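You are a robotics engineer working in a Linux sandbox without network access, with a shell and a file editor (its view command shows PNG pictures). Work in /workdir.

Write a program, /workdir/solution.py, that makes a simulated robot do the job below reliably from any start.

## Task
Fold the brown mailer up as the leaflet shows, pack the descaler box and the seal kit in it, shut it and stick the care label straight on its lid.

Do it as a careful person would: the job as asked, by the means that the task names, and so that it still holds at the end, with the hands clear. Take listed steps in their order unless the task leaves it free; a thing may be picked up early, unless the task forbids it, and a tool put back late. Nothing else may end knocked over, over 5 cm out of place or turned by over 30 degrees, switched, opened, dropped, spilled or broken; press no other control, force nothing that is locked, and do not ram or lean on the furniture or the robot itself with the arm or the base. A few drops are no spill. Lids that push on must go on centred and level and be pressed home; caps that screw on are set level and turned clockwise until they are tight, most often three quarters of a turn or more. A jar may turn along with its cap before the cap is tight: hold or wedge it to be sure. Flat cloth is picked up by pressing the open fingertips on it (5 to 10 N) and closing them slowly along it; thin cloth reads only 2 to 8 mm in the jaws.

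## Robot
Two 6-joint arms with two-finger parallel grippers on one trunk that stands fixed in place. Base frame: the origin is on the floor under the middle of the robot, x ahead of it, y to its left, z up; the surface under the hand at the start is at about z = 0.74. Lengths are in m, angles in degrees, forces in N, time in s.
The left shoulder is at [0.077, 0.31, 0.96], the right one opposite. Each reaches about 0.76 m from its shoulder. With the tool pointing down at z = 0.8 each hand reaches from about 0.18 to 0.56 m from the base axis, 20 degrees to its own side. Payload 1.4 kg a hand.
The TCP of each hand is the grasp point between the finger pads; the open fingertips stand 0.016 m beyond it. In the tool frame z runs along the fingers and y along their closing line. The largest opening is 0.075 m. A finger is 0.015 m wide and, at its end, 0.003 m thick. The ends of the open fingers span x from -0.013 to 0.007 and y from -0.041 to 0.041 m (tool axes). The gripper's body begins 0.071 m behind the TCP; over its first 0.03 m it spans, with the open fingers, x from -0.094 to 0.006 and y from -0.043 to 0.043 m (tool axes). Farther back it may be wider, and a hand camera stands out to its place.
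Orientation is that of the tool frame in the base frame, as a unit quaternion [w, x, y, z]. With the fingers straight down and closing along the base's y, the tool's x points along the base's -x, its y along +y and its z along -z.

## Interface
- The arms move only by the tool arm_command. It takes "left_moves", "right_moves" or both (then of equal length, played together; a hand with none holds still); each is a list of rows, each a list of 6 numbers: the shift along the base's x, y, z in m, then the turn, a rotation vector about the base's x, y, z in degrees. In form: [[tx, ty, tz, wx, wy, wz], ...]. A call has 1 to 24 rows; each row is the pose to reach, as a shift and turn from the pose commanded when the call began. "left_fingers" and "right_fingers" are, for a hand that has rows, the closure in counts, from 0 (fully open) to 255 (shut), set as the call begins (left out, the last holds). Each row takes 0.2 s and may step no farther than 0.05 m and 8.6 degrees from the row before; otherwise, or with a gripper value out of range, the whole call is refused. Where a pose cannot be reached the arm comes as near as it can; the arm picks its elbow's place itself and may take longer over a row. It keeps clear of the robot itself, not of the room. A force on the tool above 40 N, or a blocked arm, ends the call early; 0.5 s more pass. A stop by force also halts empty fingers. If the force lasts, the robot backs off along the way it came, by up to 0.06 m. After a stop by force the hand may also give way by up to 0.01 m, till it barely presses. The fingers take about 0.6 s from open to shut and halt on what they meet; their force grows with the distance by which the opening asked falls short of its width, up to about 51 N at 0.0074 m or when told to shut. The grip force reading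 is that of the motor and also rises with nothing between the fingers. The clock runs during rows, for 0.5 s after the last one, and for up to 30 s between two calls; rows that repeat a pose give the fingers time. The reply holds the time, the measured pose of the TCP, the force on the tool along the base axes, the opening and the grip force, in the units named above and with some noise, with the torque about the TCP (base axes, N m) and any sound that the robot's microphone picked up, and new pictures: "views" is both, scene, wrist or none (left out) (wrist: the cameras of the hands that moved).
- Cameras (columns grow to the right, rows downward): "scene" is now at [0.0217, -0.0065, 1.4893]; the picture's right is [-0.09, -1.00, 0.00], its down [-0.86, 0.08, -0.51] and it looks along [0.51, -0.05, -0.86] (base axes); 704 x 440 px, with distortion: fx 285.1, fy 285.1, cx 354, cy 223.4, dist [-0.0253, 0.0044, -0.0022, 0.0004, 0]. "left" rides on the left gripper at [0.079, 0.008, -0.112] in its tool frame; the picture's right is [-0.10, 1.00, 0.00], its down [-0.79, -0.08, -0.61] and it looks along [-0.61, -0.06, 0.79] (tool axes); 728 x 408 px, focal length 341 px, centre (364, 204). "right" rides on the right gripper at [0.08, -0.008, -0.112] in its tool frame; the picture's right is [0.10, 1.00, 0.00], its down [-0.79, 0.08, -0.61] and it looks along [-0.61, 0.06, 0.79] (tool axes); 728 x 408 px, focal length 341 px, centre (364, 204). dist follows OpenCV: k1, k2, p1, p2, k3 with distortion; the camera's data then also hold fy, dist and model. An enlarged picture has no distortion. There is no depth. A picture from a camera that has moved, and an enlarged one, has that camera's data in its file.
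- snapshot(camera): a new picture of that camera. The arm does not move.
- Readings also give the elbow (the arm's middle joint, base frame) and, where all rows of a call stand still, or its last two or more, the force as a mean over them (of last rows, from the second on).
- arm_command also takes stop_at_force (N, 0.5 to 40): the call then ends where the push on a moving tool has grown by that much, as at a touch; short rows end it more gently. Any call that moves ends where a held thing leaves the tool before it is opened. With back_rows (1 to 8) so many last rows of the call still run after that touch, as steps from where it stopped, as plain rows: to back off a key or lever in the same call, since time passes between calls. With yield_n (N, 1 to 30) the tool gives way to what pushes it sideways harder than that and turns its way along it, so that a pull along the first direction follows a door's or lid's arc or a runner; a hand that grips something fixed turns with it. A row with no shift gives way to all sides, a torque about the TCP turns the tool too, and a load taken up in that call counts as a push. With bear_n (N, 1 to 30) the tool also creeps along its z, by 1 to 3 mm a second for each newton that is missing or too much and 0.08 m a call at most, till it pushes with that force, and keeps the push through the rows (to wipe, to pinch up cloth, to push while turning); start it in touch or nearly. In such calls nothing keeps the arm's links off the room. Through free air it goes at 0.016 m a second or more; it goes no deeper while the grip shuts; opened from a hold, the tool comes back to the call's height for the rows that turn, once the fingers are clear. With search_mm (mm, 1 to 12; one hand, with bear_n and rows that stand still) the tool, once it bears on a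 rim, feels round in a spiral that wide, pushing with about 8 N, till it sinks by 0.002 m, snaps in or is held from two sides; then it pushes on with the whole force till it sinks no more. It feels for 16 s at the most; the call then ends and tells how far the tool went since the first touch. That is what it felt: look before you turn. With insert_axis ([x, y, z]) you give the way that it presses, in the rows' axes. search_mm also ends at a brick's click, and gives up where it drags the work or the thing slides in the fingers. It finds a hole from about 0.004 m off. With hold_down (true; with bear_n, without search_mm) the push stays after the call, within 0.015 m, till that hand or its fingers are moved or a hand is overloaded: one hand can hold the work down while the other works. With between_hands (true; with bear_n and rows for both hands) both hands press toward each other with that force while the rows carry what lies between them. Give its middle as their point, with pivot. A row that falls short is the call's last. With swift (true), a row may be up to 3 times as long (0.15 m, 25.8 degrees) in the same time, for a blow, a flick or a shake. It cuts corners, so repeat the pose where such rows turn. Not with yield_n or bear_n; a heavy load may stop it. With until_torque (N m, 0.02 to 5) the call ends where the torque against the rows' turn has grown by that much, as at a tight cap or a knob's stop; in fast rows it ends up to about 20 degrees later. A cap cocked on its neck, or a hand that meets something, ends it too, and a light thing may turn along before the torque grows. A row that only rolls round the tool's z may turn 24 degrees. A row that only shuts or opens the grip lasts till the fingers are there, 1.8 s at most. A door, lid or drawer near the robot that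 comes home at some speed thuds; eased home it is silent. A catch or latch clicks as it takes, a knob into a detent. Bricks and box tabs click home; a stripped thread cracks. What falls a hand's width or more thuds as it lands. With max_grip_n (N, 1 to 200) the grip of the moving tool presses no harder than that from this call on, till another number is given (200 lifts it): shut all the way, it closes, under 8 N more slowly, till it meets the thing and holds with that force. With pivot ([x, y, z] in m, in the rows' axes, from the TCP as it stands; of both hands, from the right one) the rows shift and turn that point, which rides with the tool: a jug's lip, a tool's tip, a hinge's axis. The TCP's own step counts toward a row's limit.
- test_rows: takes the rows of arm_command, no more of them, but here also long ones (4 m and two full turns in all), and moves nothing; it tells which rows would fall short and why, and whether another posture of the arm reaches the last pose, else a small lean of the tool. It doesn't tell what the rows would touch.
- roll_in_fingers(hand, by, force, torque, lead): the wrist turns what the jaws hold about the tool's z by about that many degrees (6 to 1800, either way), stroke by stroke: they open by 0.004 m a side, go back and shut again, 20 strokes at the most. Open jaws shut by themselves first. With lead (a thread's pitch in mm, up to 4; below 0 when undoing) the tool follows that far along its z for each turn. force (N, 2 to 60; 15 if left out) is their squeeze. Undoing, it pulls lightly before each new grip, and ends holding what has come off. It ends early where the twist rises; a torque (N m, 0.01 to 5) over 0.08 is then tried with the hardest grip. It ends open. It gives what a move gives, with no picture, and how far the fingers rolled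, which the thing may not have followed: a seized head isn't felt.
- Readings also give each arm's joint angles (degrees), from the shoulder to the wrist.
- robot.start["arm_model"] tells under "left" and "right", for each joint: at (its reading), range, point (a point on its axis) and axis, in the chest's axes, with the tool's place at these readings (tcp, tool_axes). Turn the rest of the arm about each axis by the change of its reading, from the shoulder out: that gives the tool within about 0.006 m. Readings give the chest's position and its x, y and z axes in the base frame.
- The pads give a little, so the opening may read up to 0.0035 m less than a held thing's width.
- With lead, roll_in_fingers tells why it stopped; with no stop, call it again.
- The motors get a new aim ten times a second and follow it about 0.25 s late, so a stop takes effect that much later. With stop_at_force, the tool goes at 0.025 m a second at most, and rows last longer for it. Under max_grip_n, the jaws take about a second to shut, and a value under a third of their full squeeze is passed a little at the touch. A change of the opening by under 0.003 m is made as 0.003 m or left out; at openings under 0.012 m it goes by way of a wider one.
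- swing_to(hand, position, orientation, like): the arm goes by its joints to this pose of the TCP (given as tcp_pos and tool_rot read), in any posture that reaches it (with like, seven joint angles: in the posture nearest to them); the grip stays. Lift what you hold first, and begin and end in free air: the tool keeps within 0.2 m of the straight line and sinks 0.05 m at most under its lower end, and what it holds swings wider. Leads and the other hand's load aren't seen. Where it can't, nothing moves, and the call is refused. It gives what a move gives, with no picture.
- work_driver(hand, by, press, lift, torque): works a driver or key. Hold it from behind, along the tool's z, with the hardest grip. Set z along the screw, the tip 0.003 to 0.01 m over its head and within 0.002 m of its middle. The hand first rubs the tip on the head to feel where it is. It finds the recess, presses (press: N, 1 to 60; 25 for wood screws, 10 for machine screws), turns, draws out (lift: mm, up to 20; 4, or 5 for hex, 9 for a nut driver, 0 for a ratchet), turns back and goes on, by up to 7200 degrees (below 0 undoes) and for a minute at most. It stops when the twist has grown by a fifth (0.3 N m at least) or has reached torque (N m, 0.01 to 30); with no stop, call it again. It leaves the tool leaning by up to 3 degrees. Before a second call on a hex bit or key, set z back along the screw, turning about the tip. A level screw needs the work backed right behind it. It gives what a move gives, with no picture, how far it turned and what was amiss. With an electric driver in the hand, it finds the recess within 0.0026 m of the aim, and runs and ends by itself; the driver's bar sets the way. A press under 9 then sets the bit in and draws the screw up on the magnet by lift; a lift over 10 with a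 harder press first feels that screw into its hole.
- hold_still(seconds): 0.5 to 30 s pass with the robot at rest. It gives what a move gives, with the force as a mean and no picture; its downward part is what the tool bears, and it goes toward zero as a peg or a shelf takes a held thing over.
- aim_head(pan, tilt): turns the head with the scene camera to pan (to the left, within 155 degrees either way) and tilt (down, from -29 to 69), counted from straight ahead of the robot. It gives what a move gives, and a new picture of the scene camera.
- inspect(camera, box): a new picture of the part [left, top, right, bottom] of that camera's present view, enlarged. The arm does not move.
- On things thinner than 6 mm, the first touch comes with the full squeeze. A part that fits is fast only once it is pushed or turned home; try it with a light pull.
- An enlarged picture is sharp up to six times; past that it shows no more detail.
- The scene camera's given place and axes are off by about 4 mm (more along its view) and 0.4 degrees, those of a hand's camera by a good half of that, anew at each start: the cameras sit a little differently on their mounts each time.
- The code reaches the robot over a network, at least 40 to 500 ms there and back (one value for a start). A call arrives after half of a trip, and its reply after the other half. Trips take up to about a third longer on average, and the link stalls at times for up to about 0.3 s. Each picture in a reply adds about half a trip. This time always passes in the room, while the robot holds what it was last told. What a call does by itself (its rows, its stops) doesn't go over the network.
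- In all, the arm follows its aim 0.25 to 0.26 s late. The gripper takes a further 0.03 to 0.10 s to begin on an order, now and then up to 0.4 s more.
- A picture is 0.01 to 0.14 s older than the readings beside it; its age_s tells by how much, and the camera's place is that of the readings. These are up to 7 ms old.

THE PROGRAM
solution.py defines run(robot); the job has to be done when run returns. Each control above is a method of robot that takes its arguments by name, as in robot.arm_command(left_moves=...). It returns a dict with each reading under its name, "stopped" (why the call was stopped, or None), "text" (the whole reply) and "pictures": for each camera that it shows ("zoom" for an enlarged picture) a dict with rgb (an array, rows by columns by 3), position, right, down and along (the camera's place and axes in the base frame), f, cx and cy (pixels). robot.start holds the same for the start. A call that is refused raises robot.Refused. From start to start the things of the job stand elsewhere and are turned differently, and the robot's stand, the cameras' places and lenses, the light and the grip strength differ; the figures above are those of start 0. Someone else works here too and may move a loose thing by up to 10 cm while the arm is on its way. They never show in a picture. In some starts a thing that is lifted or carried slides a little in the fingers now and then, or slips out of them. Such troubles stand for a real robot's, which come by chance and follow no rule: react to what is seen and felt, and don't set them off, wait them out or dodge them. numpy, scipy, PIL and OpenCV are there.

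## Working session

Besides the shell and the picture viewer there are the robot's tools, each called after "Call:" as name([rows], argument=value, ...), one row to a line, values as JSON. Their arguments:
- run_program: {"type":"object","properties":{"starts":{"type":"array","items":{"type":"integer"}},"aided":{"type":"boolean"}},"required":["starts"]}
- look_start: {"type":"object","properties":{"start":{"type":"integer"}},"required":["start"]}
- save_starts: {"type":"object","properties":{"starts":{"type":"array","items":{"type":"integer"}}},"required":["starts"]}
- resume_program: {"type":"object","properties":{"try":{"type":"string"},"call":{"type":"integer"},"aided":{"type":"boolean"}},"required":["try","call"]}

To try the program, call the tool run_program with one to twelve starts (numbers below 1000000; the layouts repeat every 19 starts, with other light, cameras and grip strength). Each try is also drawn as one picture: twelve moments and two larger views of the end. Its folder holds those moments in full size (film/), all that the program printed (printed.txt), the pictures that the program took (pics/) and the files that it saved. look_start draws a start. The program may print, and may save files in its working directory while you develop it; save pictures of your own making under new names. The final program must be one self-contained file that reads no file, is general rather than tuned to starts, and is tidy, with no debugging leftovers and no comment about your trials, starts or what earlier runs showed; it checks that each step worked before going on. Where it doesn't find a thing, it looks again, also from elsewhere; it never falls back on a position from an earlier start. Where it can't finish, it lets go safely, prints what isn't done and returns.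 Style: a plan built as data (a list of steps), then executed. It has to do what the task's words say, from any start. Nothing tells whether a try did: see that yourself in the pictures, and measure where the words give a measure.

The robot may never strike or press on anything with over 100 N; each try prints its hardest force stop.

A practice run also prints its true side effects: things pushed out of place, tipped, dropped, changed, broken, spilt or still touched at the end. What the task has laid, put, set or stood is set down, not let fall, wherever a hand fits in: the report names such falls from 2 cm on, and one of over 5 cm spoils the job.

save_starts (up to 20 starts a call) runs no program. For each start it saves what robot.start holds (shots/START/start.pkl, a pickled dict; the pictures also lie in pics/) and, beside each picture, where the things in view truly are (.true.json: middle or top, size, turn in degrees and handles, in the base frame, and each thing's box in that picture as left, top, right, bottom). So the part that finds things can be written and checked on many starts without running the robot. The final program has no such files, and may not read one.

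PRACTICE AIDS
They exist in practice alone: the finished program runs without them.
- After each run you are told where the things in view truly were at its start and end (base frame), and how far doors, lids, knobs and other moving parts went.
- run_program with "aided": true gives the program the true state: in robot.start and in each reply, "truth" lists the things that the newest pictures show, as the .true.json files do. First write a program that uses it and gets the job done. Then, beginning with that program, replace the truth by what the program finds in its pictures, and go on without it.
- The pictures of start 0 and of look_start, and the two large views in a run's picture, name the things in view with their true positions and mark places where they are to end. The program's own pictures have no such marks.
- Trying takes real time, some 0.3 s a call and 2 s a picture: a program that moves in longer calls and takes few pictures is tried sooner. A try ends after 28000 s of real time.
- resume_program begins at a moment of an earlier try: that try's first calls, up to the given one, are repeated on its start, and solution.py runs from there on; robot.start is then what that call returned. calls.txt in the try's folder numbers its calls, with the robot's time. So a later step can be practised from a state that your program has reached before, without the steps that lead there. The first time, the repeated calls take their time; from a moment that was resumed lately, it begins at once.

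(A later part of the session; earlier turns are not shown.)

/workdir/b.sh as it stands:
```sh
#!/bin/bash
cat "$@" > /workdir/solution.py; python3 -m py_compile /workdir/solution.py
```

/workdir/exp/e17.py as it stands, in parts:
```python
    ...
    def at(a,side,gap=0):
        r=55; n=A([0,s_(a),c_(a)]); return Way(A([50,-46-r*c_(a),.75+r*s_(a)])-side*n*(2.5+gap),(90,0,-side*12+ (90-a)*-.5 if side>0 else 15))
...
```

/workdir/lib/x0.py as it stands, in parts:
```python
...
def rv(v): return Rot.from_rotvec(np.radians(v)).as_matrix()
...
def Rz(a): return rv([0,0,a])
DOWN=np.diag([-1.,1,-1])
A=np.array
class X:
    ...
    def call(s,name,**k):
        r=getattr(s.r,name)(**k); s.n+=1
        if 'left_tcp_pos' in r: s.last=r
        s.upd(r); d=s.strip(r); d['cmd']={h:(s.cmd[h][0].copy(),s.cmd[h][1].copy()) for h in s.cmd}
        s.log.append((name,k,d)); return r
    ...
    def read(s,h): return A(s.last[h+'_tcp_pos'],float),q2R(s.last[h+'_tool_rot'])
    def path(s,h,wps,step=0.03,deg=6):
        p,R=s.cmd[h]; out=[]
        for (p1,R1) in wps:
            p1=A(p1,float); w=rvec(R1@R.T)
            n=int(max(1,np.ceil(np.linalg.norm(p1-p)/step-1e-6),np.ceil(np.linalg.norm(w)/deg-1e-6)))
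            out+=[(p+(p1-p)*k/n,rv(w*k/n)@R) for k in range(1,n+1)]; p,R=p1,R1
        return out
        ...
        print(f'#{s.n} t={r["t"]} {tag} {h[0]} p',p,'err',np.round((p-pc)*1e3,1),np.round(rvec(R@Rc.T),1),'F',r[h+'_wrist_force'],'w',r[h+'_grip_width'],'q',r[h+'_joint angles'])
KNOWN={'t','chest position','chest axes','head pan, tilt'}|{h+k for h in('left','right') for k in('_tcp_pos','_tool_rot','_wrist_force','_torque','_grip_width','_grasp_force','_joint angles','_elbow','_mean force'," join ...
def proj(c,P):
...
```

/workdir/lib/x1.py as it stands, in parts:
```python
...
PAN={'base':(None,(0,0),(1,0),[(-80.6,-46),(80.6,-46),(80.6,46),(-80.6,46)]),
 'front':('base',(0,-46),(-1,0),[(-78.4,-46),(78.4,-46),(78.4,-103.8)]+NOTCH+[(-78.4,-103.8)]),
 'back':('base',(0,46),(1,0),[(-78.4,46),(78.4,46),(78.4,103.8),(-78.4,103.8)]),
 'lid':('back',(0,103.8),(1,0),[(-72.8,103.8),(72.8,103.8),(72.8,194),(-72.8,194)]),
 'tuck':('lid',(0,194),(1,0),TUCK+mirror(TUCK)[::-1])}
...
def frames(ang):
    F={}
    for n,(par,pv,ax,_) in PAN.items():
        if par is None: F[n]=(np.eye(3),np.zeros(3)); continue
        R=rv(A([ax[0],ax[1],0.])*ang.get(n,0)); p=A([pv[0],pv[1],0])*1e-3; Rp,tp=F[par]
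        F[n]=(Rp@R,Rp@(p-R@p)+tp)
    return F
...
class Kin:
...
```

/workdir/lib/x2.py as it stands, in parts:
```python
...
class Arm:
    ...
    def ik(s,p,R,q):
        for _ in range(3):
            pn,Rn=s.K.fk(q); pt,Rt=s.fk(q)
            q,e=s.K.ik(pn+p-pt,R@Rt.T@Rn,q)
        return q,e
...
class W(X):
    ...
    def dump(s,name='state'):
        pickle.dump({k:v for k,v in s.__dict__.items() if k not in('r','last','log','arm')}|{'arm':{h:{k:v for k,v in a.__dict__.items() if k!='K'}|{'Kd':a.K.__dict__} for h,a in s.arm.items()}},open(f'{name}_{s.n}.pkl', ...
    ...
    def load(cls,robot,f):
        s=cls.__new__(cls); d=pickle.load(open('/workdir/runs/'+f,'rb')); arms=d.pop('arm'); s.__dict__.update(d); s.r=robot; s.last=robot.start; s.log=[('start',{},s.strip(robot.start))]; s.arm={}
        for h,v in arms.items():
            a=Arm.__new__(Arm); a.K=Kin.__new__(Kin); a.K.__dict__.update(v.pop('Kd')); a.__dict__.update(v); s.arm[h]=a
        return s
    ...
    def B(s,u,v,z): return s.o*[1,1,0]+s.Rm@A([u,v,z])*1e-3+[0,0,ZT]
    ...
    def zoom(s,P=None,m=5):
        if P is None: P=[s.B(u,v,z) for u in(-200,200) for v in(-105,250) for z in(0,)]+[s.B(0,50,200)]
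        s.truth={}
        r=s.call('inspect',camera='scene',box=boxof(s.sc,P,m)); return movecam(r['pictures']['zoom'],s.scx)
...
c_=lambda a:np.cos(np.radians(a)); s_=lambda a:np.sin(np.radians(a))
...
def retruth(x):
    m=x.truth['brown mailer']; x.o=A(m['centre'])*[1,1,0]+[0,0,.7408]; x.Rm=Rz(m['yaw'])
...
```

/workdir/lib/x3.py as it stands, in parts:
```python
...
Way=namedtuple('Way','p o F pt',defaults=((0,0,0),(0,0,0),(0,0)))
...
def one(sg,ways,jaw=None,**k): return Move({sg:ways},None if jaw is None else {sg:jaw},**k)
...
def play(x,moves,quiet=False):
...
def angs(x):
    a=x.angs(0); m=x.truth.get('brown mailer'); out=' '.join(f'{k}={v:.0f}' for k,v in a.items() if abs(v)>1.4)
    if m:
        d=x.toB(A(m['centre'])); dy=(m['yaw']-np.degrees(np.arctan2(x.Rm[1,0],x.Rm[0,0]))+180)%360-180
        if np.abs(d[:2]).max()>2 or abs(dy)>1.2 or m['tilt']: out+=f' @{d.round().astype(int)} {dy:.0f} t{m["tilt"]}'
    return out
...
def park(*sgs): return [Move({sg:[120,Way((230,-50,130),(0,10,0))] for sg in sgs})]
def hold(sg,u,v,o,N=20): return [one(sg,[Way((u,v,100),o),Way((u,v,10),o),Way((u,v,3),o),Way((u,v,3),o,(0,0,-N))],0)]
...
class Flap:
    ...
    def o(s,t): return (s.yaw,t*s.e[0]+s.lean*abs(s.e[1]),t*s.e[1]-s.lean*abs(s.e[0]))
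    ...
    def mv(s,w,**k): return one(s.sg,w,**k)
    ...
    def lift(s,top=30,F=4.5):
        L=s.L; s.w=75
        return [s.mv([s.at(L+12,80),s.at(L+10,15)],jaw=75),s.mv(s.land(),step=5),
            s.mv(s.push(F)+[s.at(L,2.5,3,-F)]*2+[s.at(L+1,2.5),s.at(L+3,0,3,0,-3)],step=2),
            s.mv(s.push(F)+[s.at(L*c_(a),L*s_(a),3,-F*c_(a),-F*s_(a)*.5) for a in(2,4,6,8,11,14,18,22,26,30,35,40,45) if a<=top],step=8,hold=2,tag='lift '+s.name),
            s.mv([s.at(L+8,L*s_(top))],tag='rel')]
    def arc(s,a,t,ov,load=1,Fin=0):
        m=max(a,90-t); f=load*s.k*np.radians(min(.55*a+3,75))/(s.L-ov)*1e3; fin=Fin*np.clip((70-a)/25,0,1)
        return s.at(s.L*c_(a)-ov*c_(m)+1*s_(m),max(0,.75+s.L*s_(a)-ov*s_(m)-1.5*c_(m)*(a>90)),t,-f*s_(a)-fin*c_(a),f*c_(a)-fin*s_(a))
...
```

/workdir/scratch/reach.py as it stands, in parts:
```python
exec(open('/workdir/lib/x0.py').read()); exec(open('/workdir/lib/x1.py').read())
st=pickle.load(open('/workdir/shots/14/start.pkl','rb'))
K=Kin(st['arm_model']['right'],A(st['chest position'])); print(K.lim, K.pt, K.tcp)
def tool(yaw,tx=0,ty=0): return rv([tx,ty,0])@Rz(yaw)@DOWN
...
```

Call:
resume_program(try="031_start14", call=56, aided=true)

```text
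start 14: the program ran to its end; ended at 206 s after 23 calls; force stops 0; side effects: cs box is still touched; picture: runs/033_start14/film.png
truly, at the start (base frame, m): brown mailer middle [0.319, -0.082, 0.741], turned -91.0 degrees; descaler box middle [0.352, 0.183, 0.757], turned -109.0 degrees; brown mailer inside top [0.323, -0.082, 0.742], turned -91.0 degrees; seal kit middle [0.433, 0.159, 0.757], turned -104.0 degrees; care label middle [0.389, -0.513, 0.815], turned -55.0 degrees; brown mailer right inner wall middle [0.316, -0.253, 0.741], turned to -0.0 degrees (shut 90.0, open 0.0); brown mailer right wall top middle [0.316, -0.223, 0.741], turned to -0.0 degrees (shut 90.0, open 0.0); brown mailer right outer wall middle [0.317, -0.192, 0.741], turned to -0.0 degrees (shut 90.0, open 0.0); brown mailer right front ear middle [0.244, -0.178, 0.741], turned to -0.0 degrees (shut 90.0, open 0.0); brown mailer right back ear middle [0.39, -0.181, 0.741], turned to 0.0 degrees (shut 90.0, open 0.0); trim ring middle [0.481, 0.39, 0.758], turned -90.0 degrees; trim ring middle [0.481, 0.32, 0.758], turned -90.0 degrees; brown mailer right lid wing middle [0.467, -0.178, 0.741], turned to 0.0 degrees (shut 90.0, open 0.0); brown mailer front wall middle [0.245, -0.08, 0.741], turned to 0.0 degrees (shut 90.0, open 0.0); brown mailer back wall middle [0.394, -0.083, 0.741], turned to -0.0 degrees (shut 90.0, open 0.0); panel dial middle [0.529, 0.39, 0.756], turned -90.0 degrees
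truly, at the end (base frame, m): brown mailer middle [0.39, -0.071, 0.741], turned -89.0 degrees; descaler box middle [0.36, 0.195, 0.757], turned -100.0 degrees; brown mailer inside top [0.394, -0.071, 0.742], turned -89.0 degrees; seal kit middle [0.442, 0.183, 0.757], turned -96.0 degrees; brown mailer left outer wall middle [0.387, 0.039, 0.741], turned to 0.1 degrees (shut 90.0, open 0.0); brown mailer front wall middle [0.341, -0.072, 0.769], turned to 84.9 degrees (shut 90.0, open 0.0); brown mailer right front ear middle [0.342, -0.171, 0.768], turned to -4.5 degrees (shut 90.0, open 0.0); brown mailer left front ear middle [0.338, 0.026, 0.768], turned to -4.5 degrees (shut 90.0, open 0.0); brown mailer left back ear middle [0.461, 0.029, 0.741], turned to 0.1 degrees (shut 90.0, open 0.0); brown mailer back wall middle [0.465, -0.069, 0.741], turned to 0.0 degrees (shut 90.0, open 0.0); brown mailer left wall top middle [0.387, 0.07, 0.741], turned to 0.2 degrees (shut 90.0, open 0.0); brown mailer left inner wall middle [0.386, 0.101, 0.741], turned to 0.1 degrees (shut 90.0, open 0.0); brown mailer right outer wall middle [0.393, -0.181, 0.741], turned to 0.0 degrees (shut 90.0, open 0.0); brown mailer right wall top middle [0.393, -0.212, 0.741], turned to 0.0 degrees (shut 90.0, open 0.0); brown mailer left lid wing middle [0.537, 0.026, 0.741], turned to 0.1 degrees (shut 90.0, open 0.0); brown mailer lid middle [0.539, -0.068, 0.741], turned to -0.0 degrees (shut 90.0, open 0.0)
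truly, parts that move: brown mailer right inner wall turns from 90 (shut) to 0 (open) degrees: -0 at the start, -0 to -0 on the way, -0 at the end; brown mailer right wall top turns from 90 (shut) to 0 (open) degrees: -0 at the start, -0 to -0 on the way, 0 at the end; brown mailer right outer wall turns from 90 (shut) to 0 (open) degrees: -0 at the start, -0 to 0.1 on the way, 0 at the end; brown mailer right front ear turns from 90 (shut) to 0 (open) degrees: -0 at the start, -4.6 to -0 on the way, -4.5 at the end; brown mailer right back ear turns from 90 (shut) to 0 (open) degrees: 0 at the start, 0 to 0 on the way, 0 at the end; brown mailer right lid wing turns from 90 (shut) to 0 (open) degrees: 0 at the start, 0 to 0 on the way, 0 at the end; brown mailer front wall turns from 90 (shut) to 0 (open) degrees: 0 at the start, 0 to 119.5 on the way, 84.9 at the end; brown mailer back wall turns from 90 (shut) to 0 (open) degrees: -0 at the start, -0 to -0 on the way, 0 at the end
#53 to 78 r[ 52 -55  55]e[2 0 0] front=78 feR=-5 feL=-5
#54   rel r[ 51 -36  55]e[ 1 -1  0] front=78 feR=-5 feL=-5
#55 to 70 r[ 50 -61  53]e[0 1 0] front=70 feR=-5 feL=-5
#56   rel r[ 51 -36  55]e[1 0 0] front=70 feR=-4 feL=-5
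#57 to 62 r[ 51 -68  50]e[1 1 0] front=63 feR=-4 feL=-4
#58   rel r[ 50 -37  55]e[ 0 -1  0] front=67 feR=-4 feL=-4
#59 to 54 r[ 50 -74  46]e[ 0  3 -1] front=55 feR=-4 feL=-4
#60   rel r[ 51 -37  55]e[ 1 -1  0] front=67 feR=-4 feL=-4
#62 to 80 r[ 52 -59  54]e[ 2 -1 -1] front=77 feR=-4 feL=-4
#63   rel r[ 51 -83  43]e[ 1 -1  1] front=77 feR=-4 feL=-4
#64 to 90 r[ 51 -50  54]e[ 1 -2 -2] front=86 feR=-4 feL=-4
#65   rel r[ 50 -83  42]e[ 0 -1 -1] front=85 feR=-4 feL=-4
#66 to 100 r[ 52 -42  54]e[ 2 -3 -1] front=96 feR=-4 feL=-4
#67   rel r[ 50 -82  43]e[0 0 0] front=85 feR=-4 feL=-4
#68 to 110 r[ 52 -33  53]e[ 2 -4 -1] front=104 feR=-4 feL=-4
#69   rel r[ 51 -83  44]e[ 1 -1  1] front=85 feR=-4 feL=-4
#71 to 125 r[ 51 -21  48]e[ 1 -4  1] front=120 feR=-4 feL=-4
#72   rel r[ 50 -82  43]e[0 0 1] front=85 feR=-4 feL=-4
end call 72 real 53
```

```bash
cd /workdir
cat > exp/e18.py <<'E'
STATE='031_start14/state_49.pkl'
def earway(s,e,o,r=34,z=None,load=1):
    z=np.interp(e,[0,60,100,150],[7,12,11,5]) if z is None else z
    d=A([c_(e),-s*s_(e),0]); n=A([-s_(e),-s*c_(e),0]); f=load*.03*np.radians(np.clip(.55*e+3,0,80))/r*1e3
    return Way(A([78.4,s*46,z])+r*d-n*(6*abs(c_(e))+1.7*abs(s_(e))+.75),(o[0],o[1],np.interp(e,[90,150],[0,6])),f*n)
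def main(x):
    x.call('snapshot',camera='scene'); retruth(x); o=(0,35,0)
    M=hold(-1,45,10,(0,30,0))
    M+=[one(1,[Way((112,-80,90),o),Way((110,-76,8),o)],0),one(1,[earway(-1,e,o) for e in range(-10,91,10)],tag='90'),one(1,[earway(-1,e,o) for e in range(100,151,10)],tag='150'),
        one(1,[earway(-1,e,o) for e in(160,170,174)],hold=10,tag='174'),one(1,[earway(-1,e,o,z=5,load=(e-90)/80) for e in range(160,89,-14)]+[Way((100,-15,8),o),80],tag='rel')]
    f=Flap(1,'side',(141,-15),(1,0),58.6,0,.04)
    M+=f.lift(45)[:-1]
    play(x,M); x.dump('mid'); print('calls',x.n)
    sp=lambda u,z,t,l=0,w=0,F=(0,0,0),v=-10:Way((u,v,z),(0,t,l),F,(0,-w/2))
    M=[one(1,[sp(172,41,10,0,75,(-1.5,0,0)),sp(160,43,20,0,75,(-.7,0,0))],step=5,tag='a'),one(1,[sp(150,46,25,0,75,(-.7,0,0))],step=5,tag='a2'),
       one(1,[sp(185,46,30,0,75)],tag='rel'),one(1,[sp(185,30,35,0,0)],0),one(1,[sp(160,30,40),sp(145,42,45)],step=8,tag='b0'),
       one(1,[sp(128,52,50,-10)],step=8,tag='b'),one(1,[sp(108,50,55,-20)],step=8,tag='c'),one(1,[sp(84,45,55,-25,F=(-.7,0,0),v=-4)],step=8,tag='d'),
       one(1,[sp(83,45,55,-25,40,(-.7,0,0),-4)],40,tag='open'),one(1,[sp(83,45,25,-25,40,(-.7,0,0),-4)],tag='t25'),one(1,[sp(83,42,0,-25,40,(-.5,0,0),-4)],tag='t0'),
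       one(1,[sp(83,25,0,-25,40,(0,0,0),-4)],step=6,tag='down'),one(1,[sp(83,18,0,-25,22,(0,0,0),-4)],22,tag='22'),one(1,[sp(82,16,0,-25,7,(0,0,0),-4)],0,hold=4,tag='pinch',max_grip_n=20)]
    play(x,M); x.zoom()
    play(x,[one(1,[sp(86,16,0,-25,16,(0,0,0),-4)],16,tag='open'),one(1,[100],tag='up')]+park(1)); x.zoom(); print(angs(x))
E
./b.sh lib/x[0-3].py exp/e18.py
```

```text
(no output)
```

Call:
resume_program(try="031_start14", call=56, aided=true)

```text
start 14: the program crashed; ended at 170 s after 19 calls; force stops 1, the hardest at 40 N; side effects: cs box right inner is still touched; picture: runs/034_start14/film.png
truly, at the start (base frame, m): brown mailer middle [0.319, -0.082, 0.741], turned -91.0 degrees; descaler box middle [0.352, 0.183, 0.757], turned -109.0 degrees; brown mailer inside top [0.323, -0.082, 0.742], turned -91.0 degrees; seal kit middle [0.433, 0.159, 0.757], turned -104.0 degrees; care label middle [0.389, -0.513, 0.815], turned -55.0 degrees; brown mailer right inner wall middle [0.316, -0.253, 0.741], turned to -0.0 degrees (shut 90.0, open 0.0); brown mailer right wall top middle [0.316, -0.223, 0.741], turned to -0.0 degrees (shut 90.0, open 0.0); brown mailer right outer wall middle [0.317, -0.192, 0.741], turned to -0.0 degrees (shut 90.0, open 0.0); brown mailer right front ear middle [0.244, -0.178, 0.741], turned to -0.0 degrees (shut 90.0, open 0.0); brown mailer right back ear middle [0.39, -0.181, 0.741], turned to 0.0 degrees (shut 90.0, open 0.0); trim ring middle [0.481, 0.39, 0.758], turned -90.0 degrees; trim ring middle [0.481, 0.32, 0.758], turned -90.0 degrees; brown mailer right lid wing middle [0.467, -0.178, 0.741], turned to 0.0 degrees (shut 90.0, open 0.0); brown mailer front wall middle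 [0.245, -0.08, 0.741], turned to 0.0 degrees (shut 90.0, open 0.0); brown mailer back wall middle [0.394, -0.083, 0.741], turned to -0.0 degrees (shut 90.0, open 0.0); panel dial middle [0.529, 0.39, 0.756], turned -90.0 degrees
truly, at the end (base frame, m): brown mailer middle [0.403, -0.045, 0.741], turned -88.0 degrees; descaler box middle [0.365, 0.215, 0.757], turned -91.0 degrees; brown mailer inside top [0.407, -0.045, 0.742], turned -88.0 degrees; seal kit middle [0.448, 0.212, 0.757], turned -88.0 degrees; care label middle [0.389, -0.513, 0.815], turned -55.0 degrees; brown mailer right inner wall middle [0.409, -0.208, 0.762], turned to 37.2 degrees (shut 90.0, open 0.0); brown mailer right wall top middle [0.408, -0.186, 0.742], turned to 6.5 degrees (shut 90.0, open 0.0); brown mailer left outer wall middle [0.399, 0.065, 0.741], turned to 0.0 degrees (shut 90.0, open 0.0); brown mailer front wall middle [0.352, -0.046, 0.77], turned to 79.1 degrees (shut 90.0, open 0.0); brown mailer left front ear middle [0.347, 0.052, 0.768], turned to -4.5 degrees (shut 90.0, open 0.0); brown mailer back wall middle [0.478, -0.042, 0.741], turned to 0.3 degrees (shut 90.0, open 0.0); brown mailer left back ear middle [0.473, 0.056, 0.741], turned to 0.8 degrees (shut 90.0, open 0.0); brown mailer right outer wall middle [0.407, -0.155, 0.742], turned to 0.6 degrees (shut 90.0, open 0.0); brown mailer left wall top middle [0.398, 0.096, 0.741], turned to -0.0 degrees (shut 90.0, open 0.0); brown mailer right front ear middle [0.374, -0.122, 0.772], turned to 96.0 degrees (shut 90.0, open 0.0); brown mailer left inner wall middle [0.397, 0.127, 0.741], turned to 0.0 degrees (shut 90.0, open 0.0)
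truly, parts that move: brown mailer right inner wall turns from 90 (shut) to 0 (open) degrees: -0 at the start, -0 to 48.8 on the way, 37.2 at the end; brown mailer right wall top turns from 90 (shut) to 0 (open) degrees: -0 at the start, -0 to 16.1 on the way, 6.5 at the end; brown mailer right outer wall turns from 90 (shut) to 0 (open) degrees: -0 at the start, -0.2 to 9.7 on the way, 0.6 at the end; brown mailer right front ear turns from 90 (shut) to 0 (open) degrees: -0 at the start, -5.2 to 172 on the way, 96 at the end; brown mailer right back ear turns from 90 (shut) to 0 (open) degrees: 0 at the start, 0 to 0 on the way, 0 at the end; brown mailer right lid wing turns from 90 (shut) to 0 (open) degrees: 0 at the start, 0 to 0 on the way, 0 at the end; brown mailer front wall turns from 90 (shut) to 0 (open) degrees: 0 at the start, 0 to 86.9 on the way, 79.1 at the end; brown mailer back wall turns from 90 (shut) to 0 (open) degrees: -0 at the start, -0 to 0.3 on the way, 0.3 at the end
#53 90 r[ 80 -15  12]e[-1 -3  1] front=87 feR=91 feL=-5
#54 150 r[ 51 -25   5]e[-1 -2  0] front=83 feR=153 feL=-5
#55 174 r[ 44 -35   5]e[-1  1  0] front=80 feR=172 feL=-5
#56 rel r[100 -14  82]e[0 1 2] front=79 feR=96 feL=-5
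#60 lift side r[183 -16  41]e[ 0 -1 -1] front=79 feR=96 topR=16 inR=28 feL=-4
calls 60
#61 a r[172 -15  48]e[12 -5  5] front=79 feR=96 topR=14 inR=43 feL=-4
#62 a2 r[153 -14  50]e[ 3 -4  4] front=79 feR=96 outR=10 topR=16 inR=48 feL=-4
#63 rel r[188 -14  45]e[ 3 -4 -1] front=79 feR=96 outR=6 topR=7 inR=28 feL=-4
#65 b0 r[171 -12  42]e[26 -2  0] front=79 feR=96 topR=4 inR=49 feL=-4
#66 b r[165 -10  41]e[ 37   0 -11] front=79 feR=96 topR=3 inR=49 feL=-4 @[-5  2  1] 0 t0
#67 c r[147   0  37]e[ 39  10 -13] front=79 feR=96 inR=45 feL=-4 @[-25  12   1] 0 t0
  !! 68 stopped in row 2 (left hand): the force on the tool passed its limit at 40 N (the readings []
end call 68 real 34
Traceback (most recent call last):
  File "solution.py", line 312, in run
    try: main(x)
         ~~~~^^^
  File "solution.py", line 424, in main
    play(x,M); x.zoom()
    ~~~~^^^^^
  File "solution.py", line 349, in play
    x.go(left=C.get('left'),right=C.get('right'),lf=J.get(-1),rf=J.get(1),step=.049,deg=8.5,hold=m['hold'],**m['kw'])
    ~~~~^^^^^^^^^^^^^^^^^^^^^^^^^^^^^^^^^^^^^^^^^^^^^^^^^^^^^^^^^^^^^^^^^^^^^^^^^^^^^^^^^^^^^^^^^^^^^^^^^^^^^^^^^^^^^
  File "solution.py", line 58, in go
    if (r['stopped'] and not kw) or any('reach' in e or 'meet' in e for e in extra): raise RuntimeError('short')
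                                                                                     ^^^^^^^^^^^^^^^^^^^^^^^^^^^
RuntimeError: short
```

```bash
cd /workdir
python3 - <<'E'
s=open('exp/e18.py').read()
a=s.index("    M+=f.lift(45)"); 
s=s[:a]+'''    play(x,M); x.dump('mid'); print('calls',x.n)
    L=f.L; M=f.lift(45)[:-1]+[f.mv([f.at(L*c_(a)+k,L*s_(a),3,-F) for a,F,k in((36,2,0),(28,1,0),(22,0,0),(16,0,2),(14,0,10))],step=3,tag='rel'),f.mv([f.at(L+50,25,10)])]
    f.w=0; M+=[f.mv([f.at(L+14,12,22)],jaw=0),f.mv([f.at(L+8,3,22),f.at(L+4,1,22,0,-1),f.at(L,1,22,-2,-1)],step=4,tag='bite')]
    M+=[f.mv([f.arc(a,t,9,1,2) for a,t in((16,22),(24,25),(32,28),(40,31),(48,34),(56,37),(64,40))],step=8,tag='64')]
    sp=lambda u,z,t,l=0,w=0,F=(0,0,0),v=-10:Way((u,v,z),(0,t,l),F,(0,-w/2))
    M+=[one(1,[sp(145,50,45)],step=8,tag='b0'),
       one(1,[sp(128,52,50,-10)],step=8,tag='b'),one(1,[sp(108,50,55,-20)],step=8,tag='c'),one(1,[sp(84,45,55,-25,F=(-.7,0,0),v=-4)],step=8,tag='d'),
       one(1,[sp(83,45,55,-25,40,(-.7,0,0),-4)],40,tag='open'),one(1,[sp(83,45,25,-25,40,(-.7,0,0),-4)],tag='t25'),one(1,[sp(83,42,0,-25,40,(-.5,0,0),-4)],tag='t0'),
       one(1,[sp(83,25,0,-25,40,(0,0,0),-4)],step=6,tag='down'),one(1,[sp(83,18,0,-25,22,(0,0,0),-4)],22,tag='22'),one(1,[sp(82,16,0,-25,7,(0,0,0),-4)],0,hold=4,tag='pinch',max_grip_n=20)]
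    play(x,M); x.zoom()
    play(x,[one(1,[sp(86,16,0,-25,16,(0,0,0),-4)],16,tag='open'),one(1,[100],tag='up')]+park(1)); x.zoom(); print(angs(x))
'''
open('exp/e19.py','w').write(s)
E
./b.sh lib/x[0-3].py exp/e19.py
```

```text
(no output)
```

Call:
resume_program(try="031_start14", call=56, aided=true)

```text
start 14: the program crashed; ended at 182 s after 25 calls; force stops 1, the hardest at 40 N; side effects: cs box right side is still touched; cs box right inner is still touched; picture: runs/035_start14/film.png
truly, at the start (base frame, m): brown mailer middle [0.319, -0.082, 0.741], turned -91.0 degrees; descaler box middle [0.352, 0.183, 0.757], turned -109.0 degrees; brown mailer inside top [0.323, -0.082, 0.742], turned -91.0 degrees; seal kit middle [0.433, 0.159, 0.757], turned -104.0 degrees; care label middle [0.389, -0.513, 0.815], turned -55.0 degrees; brown mailer right inner wall middle [0.316, -0.253, 0.741], turned to -0.0 degrees (shut 90.0, open 0.0); brown mailer right wall top middle [0.316, -0.223, 0.741], turned to -0.0 degrees (shut 90.0, open 0.0); brown mailer right outer wall middle [0.317, -0.192, 0.741], turned to -0.0 degrees (shut 90.0, open 0.0); brown mailer right front ear middle [0.244, -0.178, 0.741], turned to -0.0 degrees (shut 90.0, open 0.0); brown mailer right back ear middle [0.39, -0.181, 0.741], turned to 0.0 degrees (shut 90.0, open 0.0); trim ring middle [0.481, 0.39, 0.758], turned -90.0 degrees; trim ring middle [0.481, 0.32, 0.758], turned -90.0 degrees; brown mailer right lid wing middle [0.467, -0.178, 0.741], turned to 0.0 degrees (shut 90.0, open 0.0); brown mailer front wall middle [0.245, -0.08, 0.741], turned to 0.0 degrees (shut 90.0, open 0.0); brown mailer back wall middle [0.394, -0.083,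 0.741], turned to -0.0 degrees (shut 90.0, open 0.0); panel dial middle [0.529, 0.39, 0.756], turned -90.0 degrees
truly, at the end (base frame, m): brown mailer middle [0.391, -0.068, 0.741], turned -89.0 degrees; descaler box middle [0.36, 0.197, 0.757], turned -100.0 degrees; brown mailer inside top [0.395, -0.068, 0.742], turned -89.0 degrees; seal kit middle [0.442, 0.185, 0.757], turned -95.0 degrees; brown mailer right wall top middle [0.392, -0.121, 0.792], turned to 93.3 degrees (shut 90.0, open 0.0); brown mailer right inner wall middle [0.392, -0.098, 0.772], turned to 13.1 degrees (shut 90.0, open 0.0); brown mailer right outer wall middle [0.392, -0.136, 0.767], turned to 116.2 degrees (shut 90.0, open 0.0); brown mailer right front ear middle [0.341, -0.133, 0.771], turned to 137.6 degrees (shut 90.0, open 0.0); brown mailer left outer wall middle [0.389, 0.042, 0.741], turned to 0.3 degrees (shut 90.0, open 0.0); brown mailer back wall middle [0.466, -0.067, 0.741], turned to 0.0 degrees (shut 90.0, open 0.0); brown mailer front wall middle [0.328, -0.069, 0.764], turned to 54.0 degrees (shut 90.0, open 0.0); brown mailer left back ear middle [0.463, 0.031, 0.741], turned to 0.3 degrees (shut 90.0, open 0.0); brown mailer left front ear middle [0.326, 0.029, 0.762], turned to -4.5 degrees (shut 90.0, open 0.0); brown mailer left wall top middle [0.389, 0.073, 0.741], turned to 0.2 degrees (shut 90.0, open 0.0); brown mailer right back ear middle [0.466, -0.165, 0.741], turned to 0.0 degrees (shut 90.0, open 0.0); brown mailer left inner wall middle [0.388, 0.104, 0.742], turned to 0.1 degrees (shut 90.0, open 0.0)
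truly, parts that move: brown mailer right inner wall turns from 90 (shut) to 0 (open) degrees: -0 at the start, -0 to 30 on the way, 13.1 at the end; brown mailer right wall top turns from 90 (shut) to 0 (open) degrees: -0 at the start, -0 to 93.6 on the way, 93.3 at the end; brown mailer right outer wall turns from 90 (shut) to 0 (open) degrees: -0 at the start, -0 to 125.4 on the way, 116.2 at the end; brown mailer right front ear turns from 90 (shut) to 0 (open) degrees: -0 at the start, -4.6 to 169.1 on the way, 137.6 at the end; brown mailer right back ear turns from 90 (shut) to 0 (open) degrees: 0 at the start, 0 to 0 on the way, 0 at the end; brown mailer right lid wing turns from 90 (shut) to 0 (open) degrees: 0 at the start, 0 to 0 on the way, 0 at the end; brown mailer front wall turns from 90 (shut) to 0 (open) degrees: 0 at the start, 0 to 86.8 on the way, 54 at the end; brown mailer back wall turns from 90 (shut) to 0 (open) degrees: -0 at the start, -0 to -0 on the way, 0 at the end
#53 90 r[ 80 -14  13]e[-1 -2  1] front=87 feR=91 feL=-5
#54 150 r[ 52 -24   5]e[-1 -1  0] front=80 feR=151 feL=-5
#55 174 r[ 46 -34   5]e[1 2 0] front=76 feR=169 feL=-5
#56 rel r[100 -15  82]e[0 0 2] front=75 feR=94 feL=-5
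calls 56
#60 lift side r[183 -16  40]e[ 0 -1 -1] front=75 feR=94 topR=16 inR=28 feL=-4
#61 rel r[210 -16  14]e[ 3 -1 -1] front=75 feR=94 topR=4 inR=11 feL=-4
#64 bite r[198 -15   3]e[-2  0  2] front=75 feR=94 topR=4 inR=12 feL=-4
#65 64 r[165 -15  45]e[ 2  0 -1] front=75 feR=94 outR=11 topR=17 inR=30 feL=-4
#66 b0 r[148 -11  48]e[ 3 -1 -2] front=75 feR=94 outR=25 topR=14 inR=25 feL=-4
#67 b r[131 -10  50]e[ 3  0 -2] front=75 feR=94 outR=43 topR=8 inR=15 feL=-4
#68 c r[107 -10  60]e[-1  0 10] front=75 feR=94 outR=67 topR=5 inR=13 feL=-4
#69 d r[85 -5 44]e[ 1 -1 -1] front=75 feR=94 outR=90 topR=5 inR=13 feL=-4
#70 open r[82 -6 45]e[-1 -2  0] front=73 feR=130 outR=104 topR=7 inR=15 feL=-4
#71 t25 r[76 -4 49]e[-7  0  4] front=69 feR=147 outR=117 topR=13 inR=22 feL=-4
#72 t0 r[72 -3 46]e[-11   1   4] front=66 feR=156 outR=124 topR=51 inR=30 feL=-4
#73 down r[71  1 32]e[-12   5   7] front=62 feR=152 outR=125 topR=80 inR=23 feL=-4
  !! 74 stopped in row 1 (right hand): the force on the tool passed its limit at 40 N (the reading []
end call 74 real 43
Traceback (most recent call last):
  File "solution.py", line 312, in run
    try: main(x)
         ~~~~^^^
  File "solution.py", line 425, in main
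    play(x,M); x.zoom()
    ~~~~^^^^^
  File "solution.py", line 349, in play
    x.go(left=C.get('left'),right=C.get('right'),lf=J.get(-1),rf=J.get(1),step=.049,deg=8.5,hold=m['hold'],**m['kw'])
    ~~~~^^^^^^^^^^^^^^^^^^^^^^^^^^^^^^^^^^^^^^^^^^^^^^^^^^^^^^^^^^^^^^^^^^^^^^^^^^^^^^^^^^^^^^^^^^^^^^^^^^^^^^^^^^^^^
  File "solution.py", line 58, in go
    if (r['stopped'] and not kw) or any('reach' in e or 'meet' in e for e in extra): raise RuntimeError('short')
                                                                                     ^^^^^^^^^^^^^^^^^^^^^^^^^^^
RuntimeError: short
```

```bash
cd /workdir
cat > exp/e20.py <<'E'
STATE='035_start14/mid_56.pkl'
def main(x):
    x.call('snapshot',camera='scene'); o=(0,20,0)
    M=[one(1,[Way((60,-85,82),o),Way((60,-80,50),o),Way((60,-60,50),o),Way((60,-51,50),o)],step=10,tag='nudge'),one(1,[Way((60,-75,50),o),90],tag='rel')]
    f=Flap(1,'side',(141,-10),(1,0),58.6,0,.04)
    L=f.L; M+=f.lift(45)[:-1]+[f.mv([f.at(L*c_(a)+k,L*s_(a),3,-F) for a,F,k in((36,2,0),(28,1,0),(22,0,0),(16,0,2),(14,0,10))],step=3,tag='rel'),f.mv([f.at(L+50,25,10)])]
    f.w=0; M+=[f.mv([f.at(L+14,12,22)],jaw=0),f.mv([f.at(L+8,3,22),f.at(L+4,1,22,0,-1),f.at(L,1,22,-2,-1)],step=4,tag='bite')]
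    sp=lambda u,z,t,l=0,w=0,F=(0,0,0),v=-10:Way((u,v,z),(0,t,l),F,(0,-w/2))
    def arc(a,t,Fin,r=50,f=.7):
        cu,cz=np.interp(a,[0,90,180],[143.5,142,139]),np.interp(a,[0,90,180],[.75,4,5.7])
        return sp(cu+r*c_(a)+2*s_(a),max(1,cz+r*s_(a)-2*c_(a)),t,F=(-f*s_(a)-Fin*c_(a),0,f*c_(a)-Fin*s_(a)))
    M+=[one(1,[arc(a,22,2.5) for a in range(16,65,8)],step=8,tag='64'),one(1,[arc(a,22,2) for a in range(72,97,8)],step=8,tag='96'),one(1,[arc(a,22,1) for a in range(104,137,8)],step=8,tag='136'),
        one(1,[arc(a,20,0,f=1.5) for a in range(144,185,8)],step=8,hold=15,tag='184'),one(1,[arc(a,20,0,f=0) for a in range(170,59,-10)]+[sp(185,40,20)],step=8,tag='rel')]
    M+=[one(1,[sp(160,5,25),sp(150,1,25,F=(0,0,-1)),sp(143,1,25,F=(-3,0,-1))],step=6,tag='knee')]
    k=lambda a,t,l,Fin,r=60,v=-10:sp(80.6+r*c_(a)+2.5*s_(a),max(1,.75+r*s_(a)-2.5*c_(a)),t,l,F=(-.7*s_(a)-Fin*c_(a),0,.7*c_(a)-Fin*s_(a)),v=v)
    M+=[one(1,[k(a,25,0,3) for a in(4,8,12,16,20,25,30)],step=8,tag='k30'),one(1,[k(40,30,-5,2,57),k(50,38,-10,1,54),k(60,45,-15,0,52)],step=8,tag='k60'),one(1,[k(70,50,-20,0,51),k(80,55,-25,0,50),k(88,55,-25,0,50,-4)],step=8,tag='k88')]
    play(x,M); x.dump('mid'); print('calls',x.n)
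    M=[one(1,[sp(84,50,55,-25,40,(0,0,0),-4)],40,tag='open'),one(1,[sp(83,47,25,-25,40,(-.5,0,0),-4)],tag='t25'),one(1,[sp(83,42,0,-25,40,(-.5,0,0),-4)],tag='t0'),
       one(1,[sp(83,25,0,-25,40,(0,0,0),-4)],step=6,tag='down'),one(1,[sp(83,18,0,-25,22,(0,0,0),-4)],22,tag='22'),one(1,[sp(82,16,0,-25,7,(0,0,0),-4)],0,hold=4,tag='pinch',max_grip_n=20)]
    play(x,M); x.zoom()
    play(x,[one(1,[sp(86,16,0,-25,16,(0,0,0),-4)],16,tag='open'),one(1,[100],tag='up')]+park(1)); x.zoom(); print(angs(x))
E
./b.sh lib/x[0-3].py exp/e20.py; sed -n 60,65p runs/035_start14/calls.txt
```

```text
60 139.6 s arm_command
61 141.4 s arm_command
62 144.7 s arm_command
63 147.4 s arm_command
64 149.8 s arm_command
65 151.7 s arm_command
```

Call:
resume_program(try="035_start14", call=63, aided=true)

```text
start 14: the program ran to its end; ended at 213 s after 32 calls; force stops 0; side effects: cs box is still touched; picture: runs/036_start14/film.png
truly, at the start (base frame, m): brown mailer middle [0.319, -0.082, 0.741], turned -91.0 degrees; descaler box middle [0.352, 0.183, 0.757], turned -109.0 degrees; brown mailer inside top [0.323, -0.082, 0.742], turned -91.0 degrees; seal kit middle [0.433, 0.159, 0.757], turned -104.0 degrees; care label middle [0.389, -0.513, 0.815], turned -55.0 degrees; brown mailer right inner wall middle [0.316, -0.253, 0.741], turned to -0.0 degrees (shut 90.0, open 0.0); brown mailer right wall top middle [0.316, -0.223, 0.741], turned to -0.0 degrees (shut 90.0, open 0.0); brown mailer right outer wall middle [0.317, -0.192, 0.741], turned to -0.0 degrees (shut 90.0, open 0.0); brown mailer right front ear middle [0.244, -0.178, 0.741], turned to -0.0 degrees (shut 90.0, open 0.0); brown mailer right back ear middle [0.39, -0.181, 0.741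], turned to 0.0 degrees (shut 90.0, open 0.0); trim ring middle [0.481, 0.39, 0.758], turned -90.0 degrees; trim ring middle [0.481, 0.32, 0.758], turned -90.0 degrees; brown mailer right lid wing middle [0.467, -0.178, 0.741], turned to 0.0 degrees (shut 90.0, open 0.0); brown mailer front wall middle [0.245, -0.08, 0.741], turned to 0.0 degrees (shut 90.0, open 0.0); brown mailer back wall middle [0.394, -0.083, 0.741], turned to -0.0 degrees (shut 90.0, open 0.0); panel dial middle [0.529, 0.39, 0.756], turned -90.0 degrees
truly, at the end (base frame, m): brown mailer middle [0.39, -0.071, 0.741], turned -89.0 degrees; descaler box middle [0.36, 0.195, 0.757], turned -100.0 degrees; brown mailer inside top [0.394, -0.071, 0.742], turned -89.0 degrees; seal kit middle [0.442, 0.183, 0.757], turned -96.0 degrees; care label middle [0.389, -0.513, 0.815], turned -55.0 degrees; brown mailer left outer wall middle [0.388, 0.039, 0.741], turned to 0.0 degrees (shut 90.0, open 0.0); brown mailer left front ear middle [0.338, 0.026, 0.768], turned to -4.5 degrees (shut 90.0, open 0.0); brown mailer left back ear middle [0.461, 0.029, 0.741], turned to 0.1 degrees (shut 90.0, open 0.0); brown mailer front wall middle [0.341, -0.072, 0.769], turned to 84.9 degrees (shut 90.0, open 0.0); brown mailer back wall middle [0.465, -0.069, 0.741], turned to 0.0 degrees (shut 90.0, open 0.0); brown mailer left wall top middle [0.387, 0.07, 0.741], turned to 0.2 degrees (shut 90.0, open 0.0); brown mailer left inner wall middle [0.386, 0.101, 0.741], turned to 0.1 degrees (shut 90.0, open 0.0); brown mailer right front ear middle [0.363, -0.15, 0.77], turned to 90.0 degrees (shut 90.0, open 0.0); brown mailer left lid wing middle [0.537, 0.026, 0.741], turned to 0.1 degrees (shut 90.0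, open 0.0); brown mailer lid middle [0.539, -0.068, 0.741], turned to -0.0 degrees (shut 90.0, open 0.0); brown mailer right inner wall middle [0.393, -0.211, 0.77], turned to 89.4 degrees (shut 90.0, open 0.0)
truly, parts that move: brown mailer right inner wall turns from 90 (shut) to 0 (open) degrees: -0 at the start, -0.1 to 155.6 on the way, 89.4 at the end; brown mailer right wall top turns from 90 (shut) to 0 (open) degrees: -0 at the start, -0 to 24.4 on the way, 7.6 at the end; brown mailer right outer wall turns from 90 (shut) to 0 (open) degrees: -0 at the start, -0.1 to 6.8 on the way, 0 at the end; brown mailer right front ear turns from 90 (shut) to 0 (open) degrees: -0 at the start, -4.6 to 169.1 on the way, 90 at the end; brown mailer right back ear turns from 90 (shut) to 0 (open) degrees: 0 at the start, 0 to 0 on the way, 0 at the end; brown mailer right lid wing turns from 90 (shut) to 0 (open) degrees: 0 at the start, 0 to 0 on the way, 0 at the end; brown mailer front wall turns from 90 (shut) to 0 (open) degrees: 0 at the start, 0 to 92.5 on the way, 84.9 at the end; brown mailer back wall turns from 90 (shut) to 0 (open) degrees: -0 at the start, -0 to -0 on the way, 0 at the end
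#58 nudge r[ 61 -57  51]e[ 1 -6  1] front=92 feR=94 feL=-4
#59 rel r[ 60 -77  92]e[ 0 -2  2] front=85 feR=94 feL=-4
#63 lift side r[184 -11  42]e[ 1 -1  0] front=85 feR=94 topR=16 inR=28 feL=-4
#64 rel r[211 -11  14]e[ 3 -1  0] front=85 feR=94 topR=4 inR=11 feL=-4
#67 bite r[199 -10   2]e[-1  0  1] front=85 feR=94 topR=3 inR=12 feL=-4
#68 64 r[166 -12  46]e[-1 -2 -1] front=85 feR=94 outR=2 topR=16 inR=48 feL=-4
#69 96 r[141 -11  50]e[ 2 -1 -4] front=85 feR=94 outR=5 topR=16 inR=74 feL=-4
#70 136 r[110 -12  37]e[ 4 -2 -4] front=85 feR=94 outR=7 topR=15 inR=120 feL=-4
#71 184 r[ 93 -13   5]e[ 4 -3  1] front=85 feR=94 topR=24 inR=156 feL=-4
#73 rel r[187 -10  39]e[ 2  0 -1] front=85 feR=94 topR=11 inR=90 feL=-4
#74 knee r[144 -12   3]e[ 1 -2  2] front=85 feR=94 topR=8 inR=93 feL=-4
#75 k30 r[127 -12  30]e[-6 -2  1] front=85 feR=94 outR=3 topR=12 inR=113 feL=-4
#76 k60 r[108 -11  46]e[-1 -1  2] front=85 feR=94 outR=2 topR=13 inR=120 feL=-4
#77 k88 r[83 -6 50]e[-2 -2  0] front=85 feR=94 topR=10 inR=90 feL=-4
calls 77
#78 open r[84 -4 51]e[0 0 1] front=85 feR=94 topR=8 inR=89 feL=-4
#79 t25 r[81 -6 49]e[-2 -2  2] front=85 feR=94 topR=8 inR=89 feL=-4
#80 t0 r[80 -5 43]e[-3 -1  1] front=85 feR=94 topR=8 inR=89 feL=-4
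#81 down r[82 -5 25]e[-1 -1  0] front=85 feR=94 topR=8 inR=89 feL=-4
#82 22 r[83 -4 17]e[ 0  0 -1] front=85 feR=94 topR=8 inR=89 feL=-4
#83 pinch r[83 -6 14]e[ 1 -2 -2] front=85 feR=90 topR=8 inR=89 feL=-4
#85 open r[88 -6 15]e[ 2 -2 -1] front=85 feR=90 topR=8 inR=89 feL=-4
#86 up r[ 80  -5 100]e[ 2 -1  0] front=85 feR=90 topR=8 inR=89 feL=-4
front=85 feR=90 inR=89 feL=-4
end call 88 real 52
```

```bash
cd /workdir
mkdir -p scratch; cat > tools/geo.py <<'E'
import sys,pickle; 
for f in ('x0','x1'): exec(open(f'/workdir/lib/{f}.py').read())
c_=lambda a:np.cos(np.radians(a)); s_=lambda a:np.sin(np.radians(a))
def edge(P,step=4):
    return np.concatenate([np.linspace(a,b,int(np.linalg.norm(np.subtract(b,a))/step)+2) for a,b in zip(P,list(P[1:])+[P[0]])])
BL=[(7,0),(-5.5,0),(-20,16),(-45,46),(-75,64),(-94,76),(-94,87),(7,87),(7,71),(7,29),(7,16)]
def boxpts(lo,hi,step=8):
    g=np.stack(np.meshgrid(*[np.linspace(a,b,int((b-a)/step)+2) for a,b in zip(lo,hi)],indexing='ij'),-1).reshape(-1,3)
    return g[(np.isclose(g,lo)|np.isclose(g,hi)).sum(1)>=2]
def gripper(w=0):
    E=edge(BL,3); t=np.interp(E[:,1],[0,16,29,71],[1.7,4.5,7,23]); P=[]
    for s in(1,-1):
        for k in(0,1): P.append(np.c_[E[:,0],s*np.minimum(w/2+k*t,max(43,w/2+4)),-E[:,1]])
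    P+=[boxpts([-94,-43,-117],[6,43,-87]),boxpts([-76,-33,-200],[-11,33,-117],12),boxpts([58,-25,-150],[100,25,-107])]
    return np.concatenate(P)
def orient(o,sg=1):
    yaw,tu,tv=o; return rv([0,sg*tu,0])@rv([-tv,0,0])@Rz(90+sg*yaw)@DOWN
def pdist(Q,P2):
    a=P2; b=np.roll(P2,-1,0); d=b-a; q=Q[:,None,:2]-a; t=np.clip((q*d).sum(2)/(d*d).sum(1),0,1); e=np.linalg.norm(q-t[...,None]*d,axis=2).min(1)
    cr=((a[:,1]>Q[:,None,1])!=(b[:,1]>Q[:,None,1]))&(Q[:,None,0]<d[:,0]*(Q[:,None,1]-a[:,1])/np.where(d[:,1]==0,1e-9,d[:,1])+a[:,0])
    return np.where(cr.sum(1)%2==1,0,e)
def clear(P,ang,names=None):
    F=frames(ang); out={}
    for n in names or PAN:
        Q=(P-[0,0,.75]-F[n][1]*1e3)@F[n][0]; m=np.abs(Q[:,2])<25
        out[n]=np.hypot(pdist(Q[m],A(PAN[n][3],float)),Q[m,2]).min()-.75 if m.any() else 25
    return out
st=pickle.load(open('/workdir/shots/14/start.pkl','rb')); K=Kin(st['arm_model']['right'],A(st['chest position']))
def reach(p,o,x0,y0,yaw=-90,pt=(0,0,16)):
    Rm=Rz(yaw); R=Rm@orient(o); pw=A([x0,y0,.74])+Rm@A(p)*1e-3-R@A(pt)*1e-3
    q,e=K.ik(pw,R); return e<1e-3, np.minimum(q-K.lim[:,0],K.lim[:,1]-q).min(), q
E
cat > scratch/ear.py <<'E'
exec(open('/workdir/tools/geo.py').read())
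G=gripper(0); import itertools
def place(e,o,s=1,r=34,z=7):
    d=A([c_(e),-s*s_(e),0]); n=A([-s_(e),-s*c_(e),0]); P=G@orient(o).T
    a=P@d+r; h=P[:,2]+z; m=(a>-2)&(a<41.4)&(h<56.5-np.clip(a-17,0,99)*.6); k=(P@n)[m]; i=k.argmax(); hh=h[m][k>k[i]-1].max()
    tip=A([78.4,s*46,z])+r*d-n*(k[i]+.75); return tip,P+tip,hh
O=list(itertools.product(range(-60,91,15),range(0,51,10),range(-40,11,10)))
ang=dict(back=88,front=90,feR=95,feL=95,wingR=20,wingL=20)
ES=list(range(0,171,17)); C=[]
for e in ES:
    c=[]
    for o in O:
        tip,P,hh=place(e,o); far=np.linalg.norm(G,axis=1)>22
        if hh>22 or P[far,2].min()<6: c.append(1e3); continue
        cl=min(clear(P[far],ang,['lid','wingR','back','front','feR','feL']).values())
        c.append(max(0,10-cl)**2+hh*.3+max(0,P[P[:,2]<85,0].max()-225)*.3)
    C.append(c)
C=A(C); RR=[orient(o) for o in O]; T=np.einsum('aij,bij->ab',A(RR),A(RR)); D=np.degrees(np.arccos(np.clip((T-1)/2,-1,1)))
V=C[0]; B=[]
for c in C[1:]:
    M=V[:,None]+D**2*.02; B.append(M.argmin(0)); V=M.min(0)+c
i=V.argmin(); path=[i]
for b in B[::-1]: i=b[i]; path.append(i)
for e,i in zip(ES,path[::-1]):
    tip,P,hh=place(e,O[i]); cl=clear(P[np.linalg.norm(G,axis=1)>22],ang,['lid','wingR','back','front','feR','feL'])
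    print(e,O[i],tip.round(),round(hh),{k:round(v) for k,v in cl.items() if v<15},[(reach(tip,O[i],x,y)[0],round(reach(tip,O[i],x,y)[1])) for x,y in((.35,-.07),(.4,.07))])
E
time python3 scratch/ear.py
```

```text
0 (0, 40, 10) [112.  54.   7.] 14 {} [(np.True_, 38), (np.True_, 40)]
17 (0, 40, 10) [113.  43.   7.] 11 {} [(np.True_, 40), (np.True_, 43)]
34 (0, 40, 0) [111.  33.   7.] 10 {'wingR': 14} [(np.True_, 48), (np.True_, 51)]
51 (0, 40, -10) [105.  24.   7.] 9 {'wingR': 10} [(np.True_, 49), (np.True_, 56)]
68 (0, 50, -10) [96. 16.  7.] 8 {} [(np.True_, 39), (np.True_, 47)]
85 (0, 50, -20) [86. 12.  7.] 7 {'wingR': 14} [(np.True_, 33), (np.True_, 50)]
102 (-15, 50, -20) [75. 12.  7.] 8 {'wingR': 11, 'feR': 9} [(np.True_, 33), (np.True_, 50)]
119 (-30, 50, -20) [64. 15.  7.] 10 {'wingR': 11, 'feR': 5} [(np.True_, 33), (np.True_, 41)]
136 (-30, 50, -20) [56. 20.  7.] 8 {'wingR': 3, 'back': 11, 'feR': 5} [(np.True_, 34), (np.True_, 40)]
153 (-30, 50, -30) [50. 27.  7.] 9 {'wingR': 6, 'back': 8, 'feR': 1} [(np.True_, 26), (np.True_, 35)]
170 (-45, 40, -30) [46. 36.  7.] 19 {'wingR': 0, 'back': 2, 'feR': 0} [(np.True_, 27), (np.True_, 25)]
real	0m4.482s
user	0m4.077s
sys	0m0.138s
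```

```bash
cd /workdir; sed -i 's/feR=95,feL=95/feR=-4,feL=-4/; s/D\*\*2\*.02/D**2*SM/; s/^G=gripper(0)/SM=float(sys.argv[1]); G=gripper(0)/' scratch/ear.py; python3 scratch/ear.py .01 | sed 's/np.True_/T/g'; python3 scratch/ear.py .003 | sed 's/np.True_/T/g'
```

```text
0 (0, 40, 10) [112.  54.   7.] 14 {} [(T, 38), (T, 40)]
17 (0, 40, 10) [113.  43.   7.] 11 {} [(T, 40), (T, 43)]
34 (0, 40, 0) [111.  33.   7.] 10 {'wingR': 14} [(T, 48), (T, 51)]
51 (0, 40, -10) [105.  24.   7.] 9 {'wingR': 10} [(T, 49), (T, 56)]
68 (0, 40, -30) [97. 17.  7.] 7 {'wingR': 13} [(T, 24), (T, 44)]
85 (0, 50, -30) [86. 13.  7.] 6 {} [(T, 23), (T, 37)]
102 (0, 50, -30) [74. 12.  7.] 8 {'wingR': 12} [(T, 23), (T, 38)]
119 (-15, 50, -30) [64. 15.  7.] 9 {'wingR': 10, 'feR': 13} [(T, 24), (T, 37)]
136 (-30, 50, -30) [55. 21.  7.] 9 {'wingR': 12, 'feR': 5} [(T, 25), (T, 35)]
153 (-30, 50, -30) [50. 27.  7.] 9 {'wingR': 6, 'back': 8, 'feR': 7} [(T, 26), (T, 35)]
170 (-30, 40, -40) [46. 36.  7.] 14 {'wingR': 2, 'back': 6, 'feR': 1} [(T, 20), (T, 37)]
0 (0, 40, 10) [112.  54.   7.] 14 {} [(T, 38), (T, 40)]
17 (0, 40, 10) [113.  43.   7.] 11 {} [(T, 40), (T, 43)]
34 (0, 40, 0) [111.  33.   7.] 10 {'wingR': 14} [(T, 48), (T, 51)]
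51 (0, 40, -10) [105.  24.   7.] 9 {'wingR': 10} [(T, 49), (T, 56)]
68 (0, 40, -30) [97. 17.  7.] 7 {'wingR': 13} [(T, 24), (T, 44)]
85 (0, 50, -30) [86. 13.  7.] 6 {} [(T, 23), (T, 37)]
102 (0, 50, -30) [74. 12.  7.] 8 {'wingR': 12} [(T, 23), (T, 38)]
119 (90, 0, -20) [74. 10.  7.] 18 {'front': 12, 'feR': 13} [(T, 45), (T, 59)]
136 (90, 0, -20) [59. 17.  7.] 12 {} [(T, 49), (T, 56)]
153 (90, 0, -20) [50. 26.  7.] 10 {'lid': 12, 'front': 15} [(T, 52), (T, 54)]
170 (90, 0, -30) [45. 37.  7.] 10 {'back': 12, 'front': 2} [(T, 47), (T, 64)]
```

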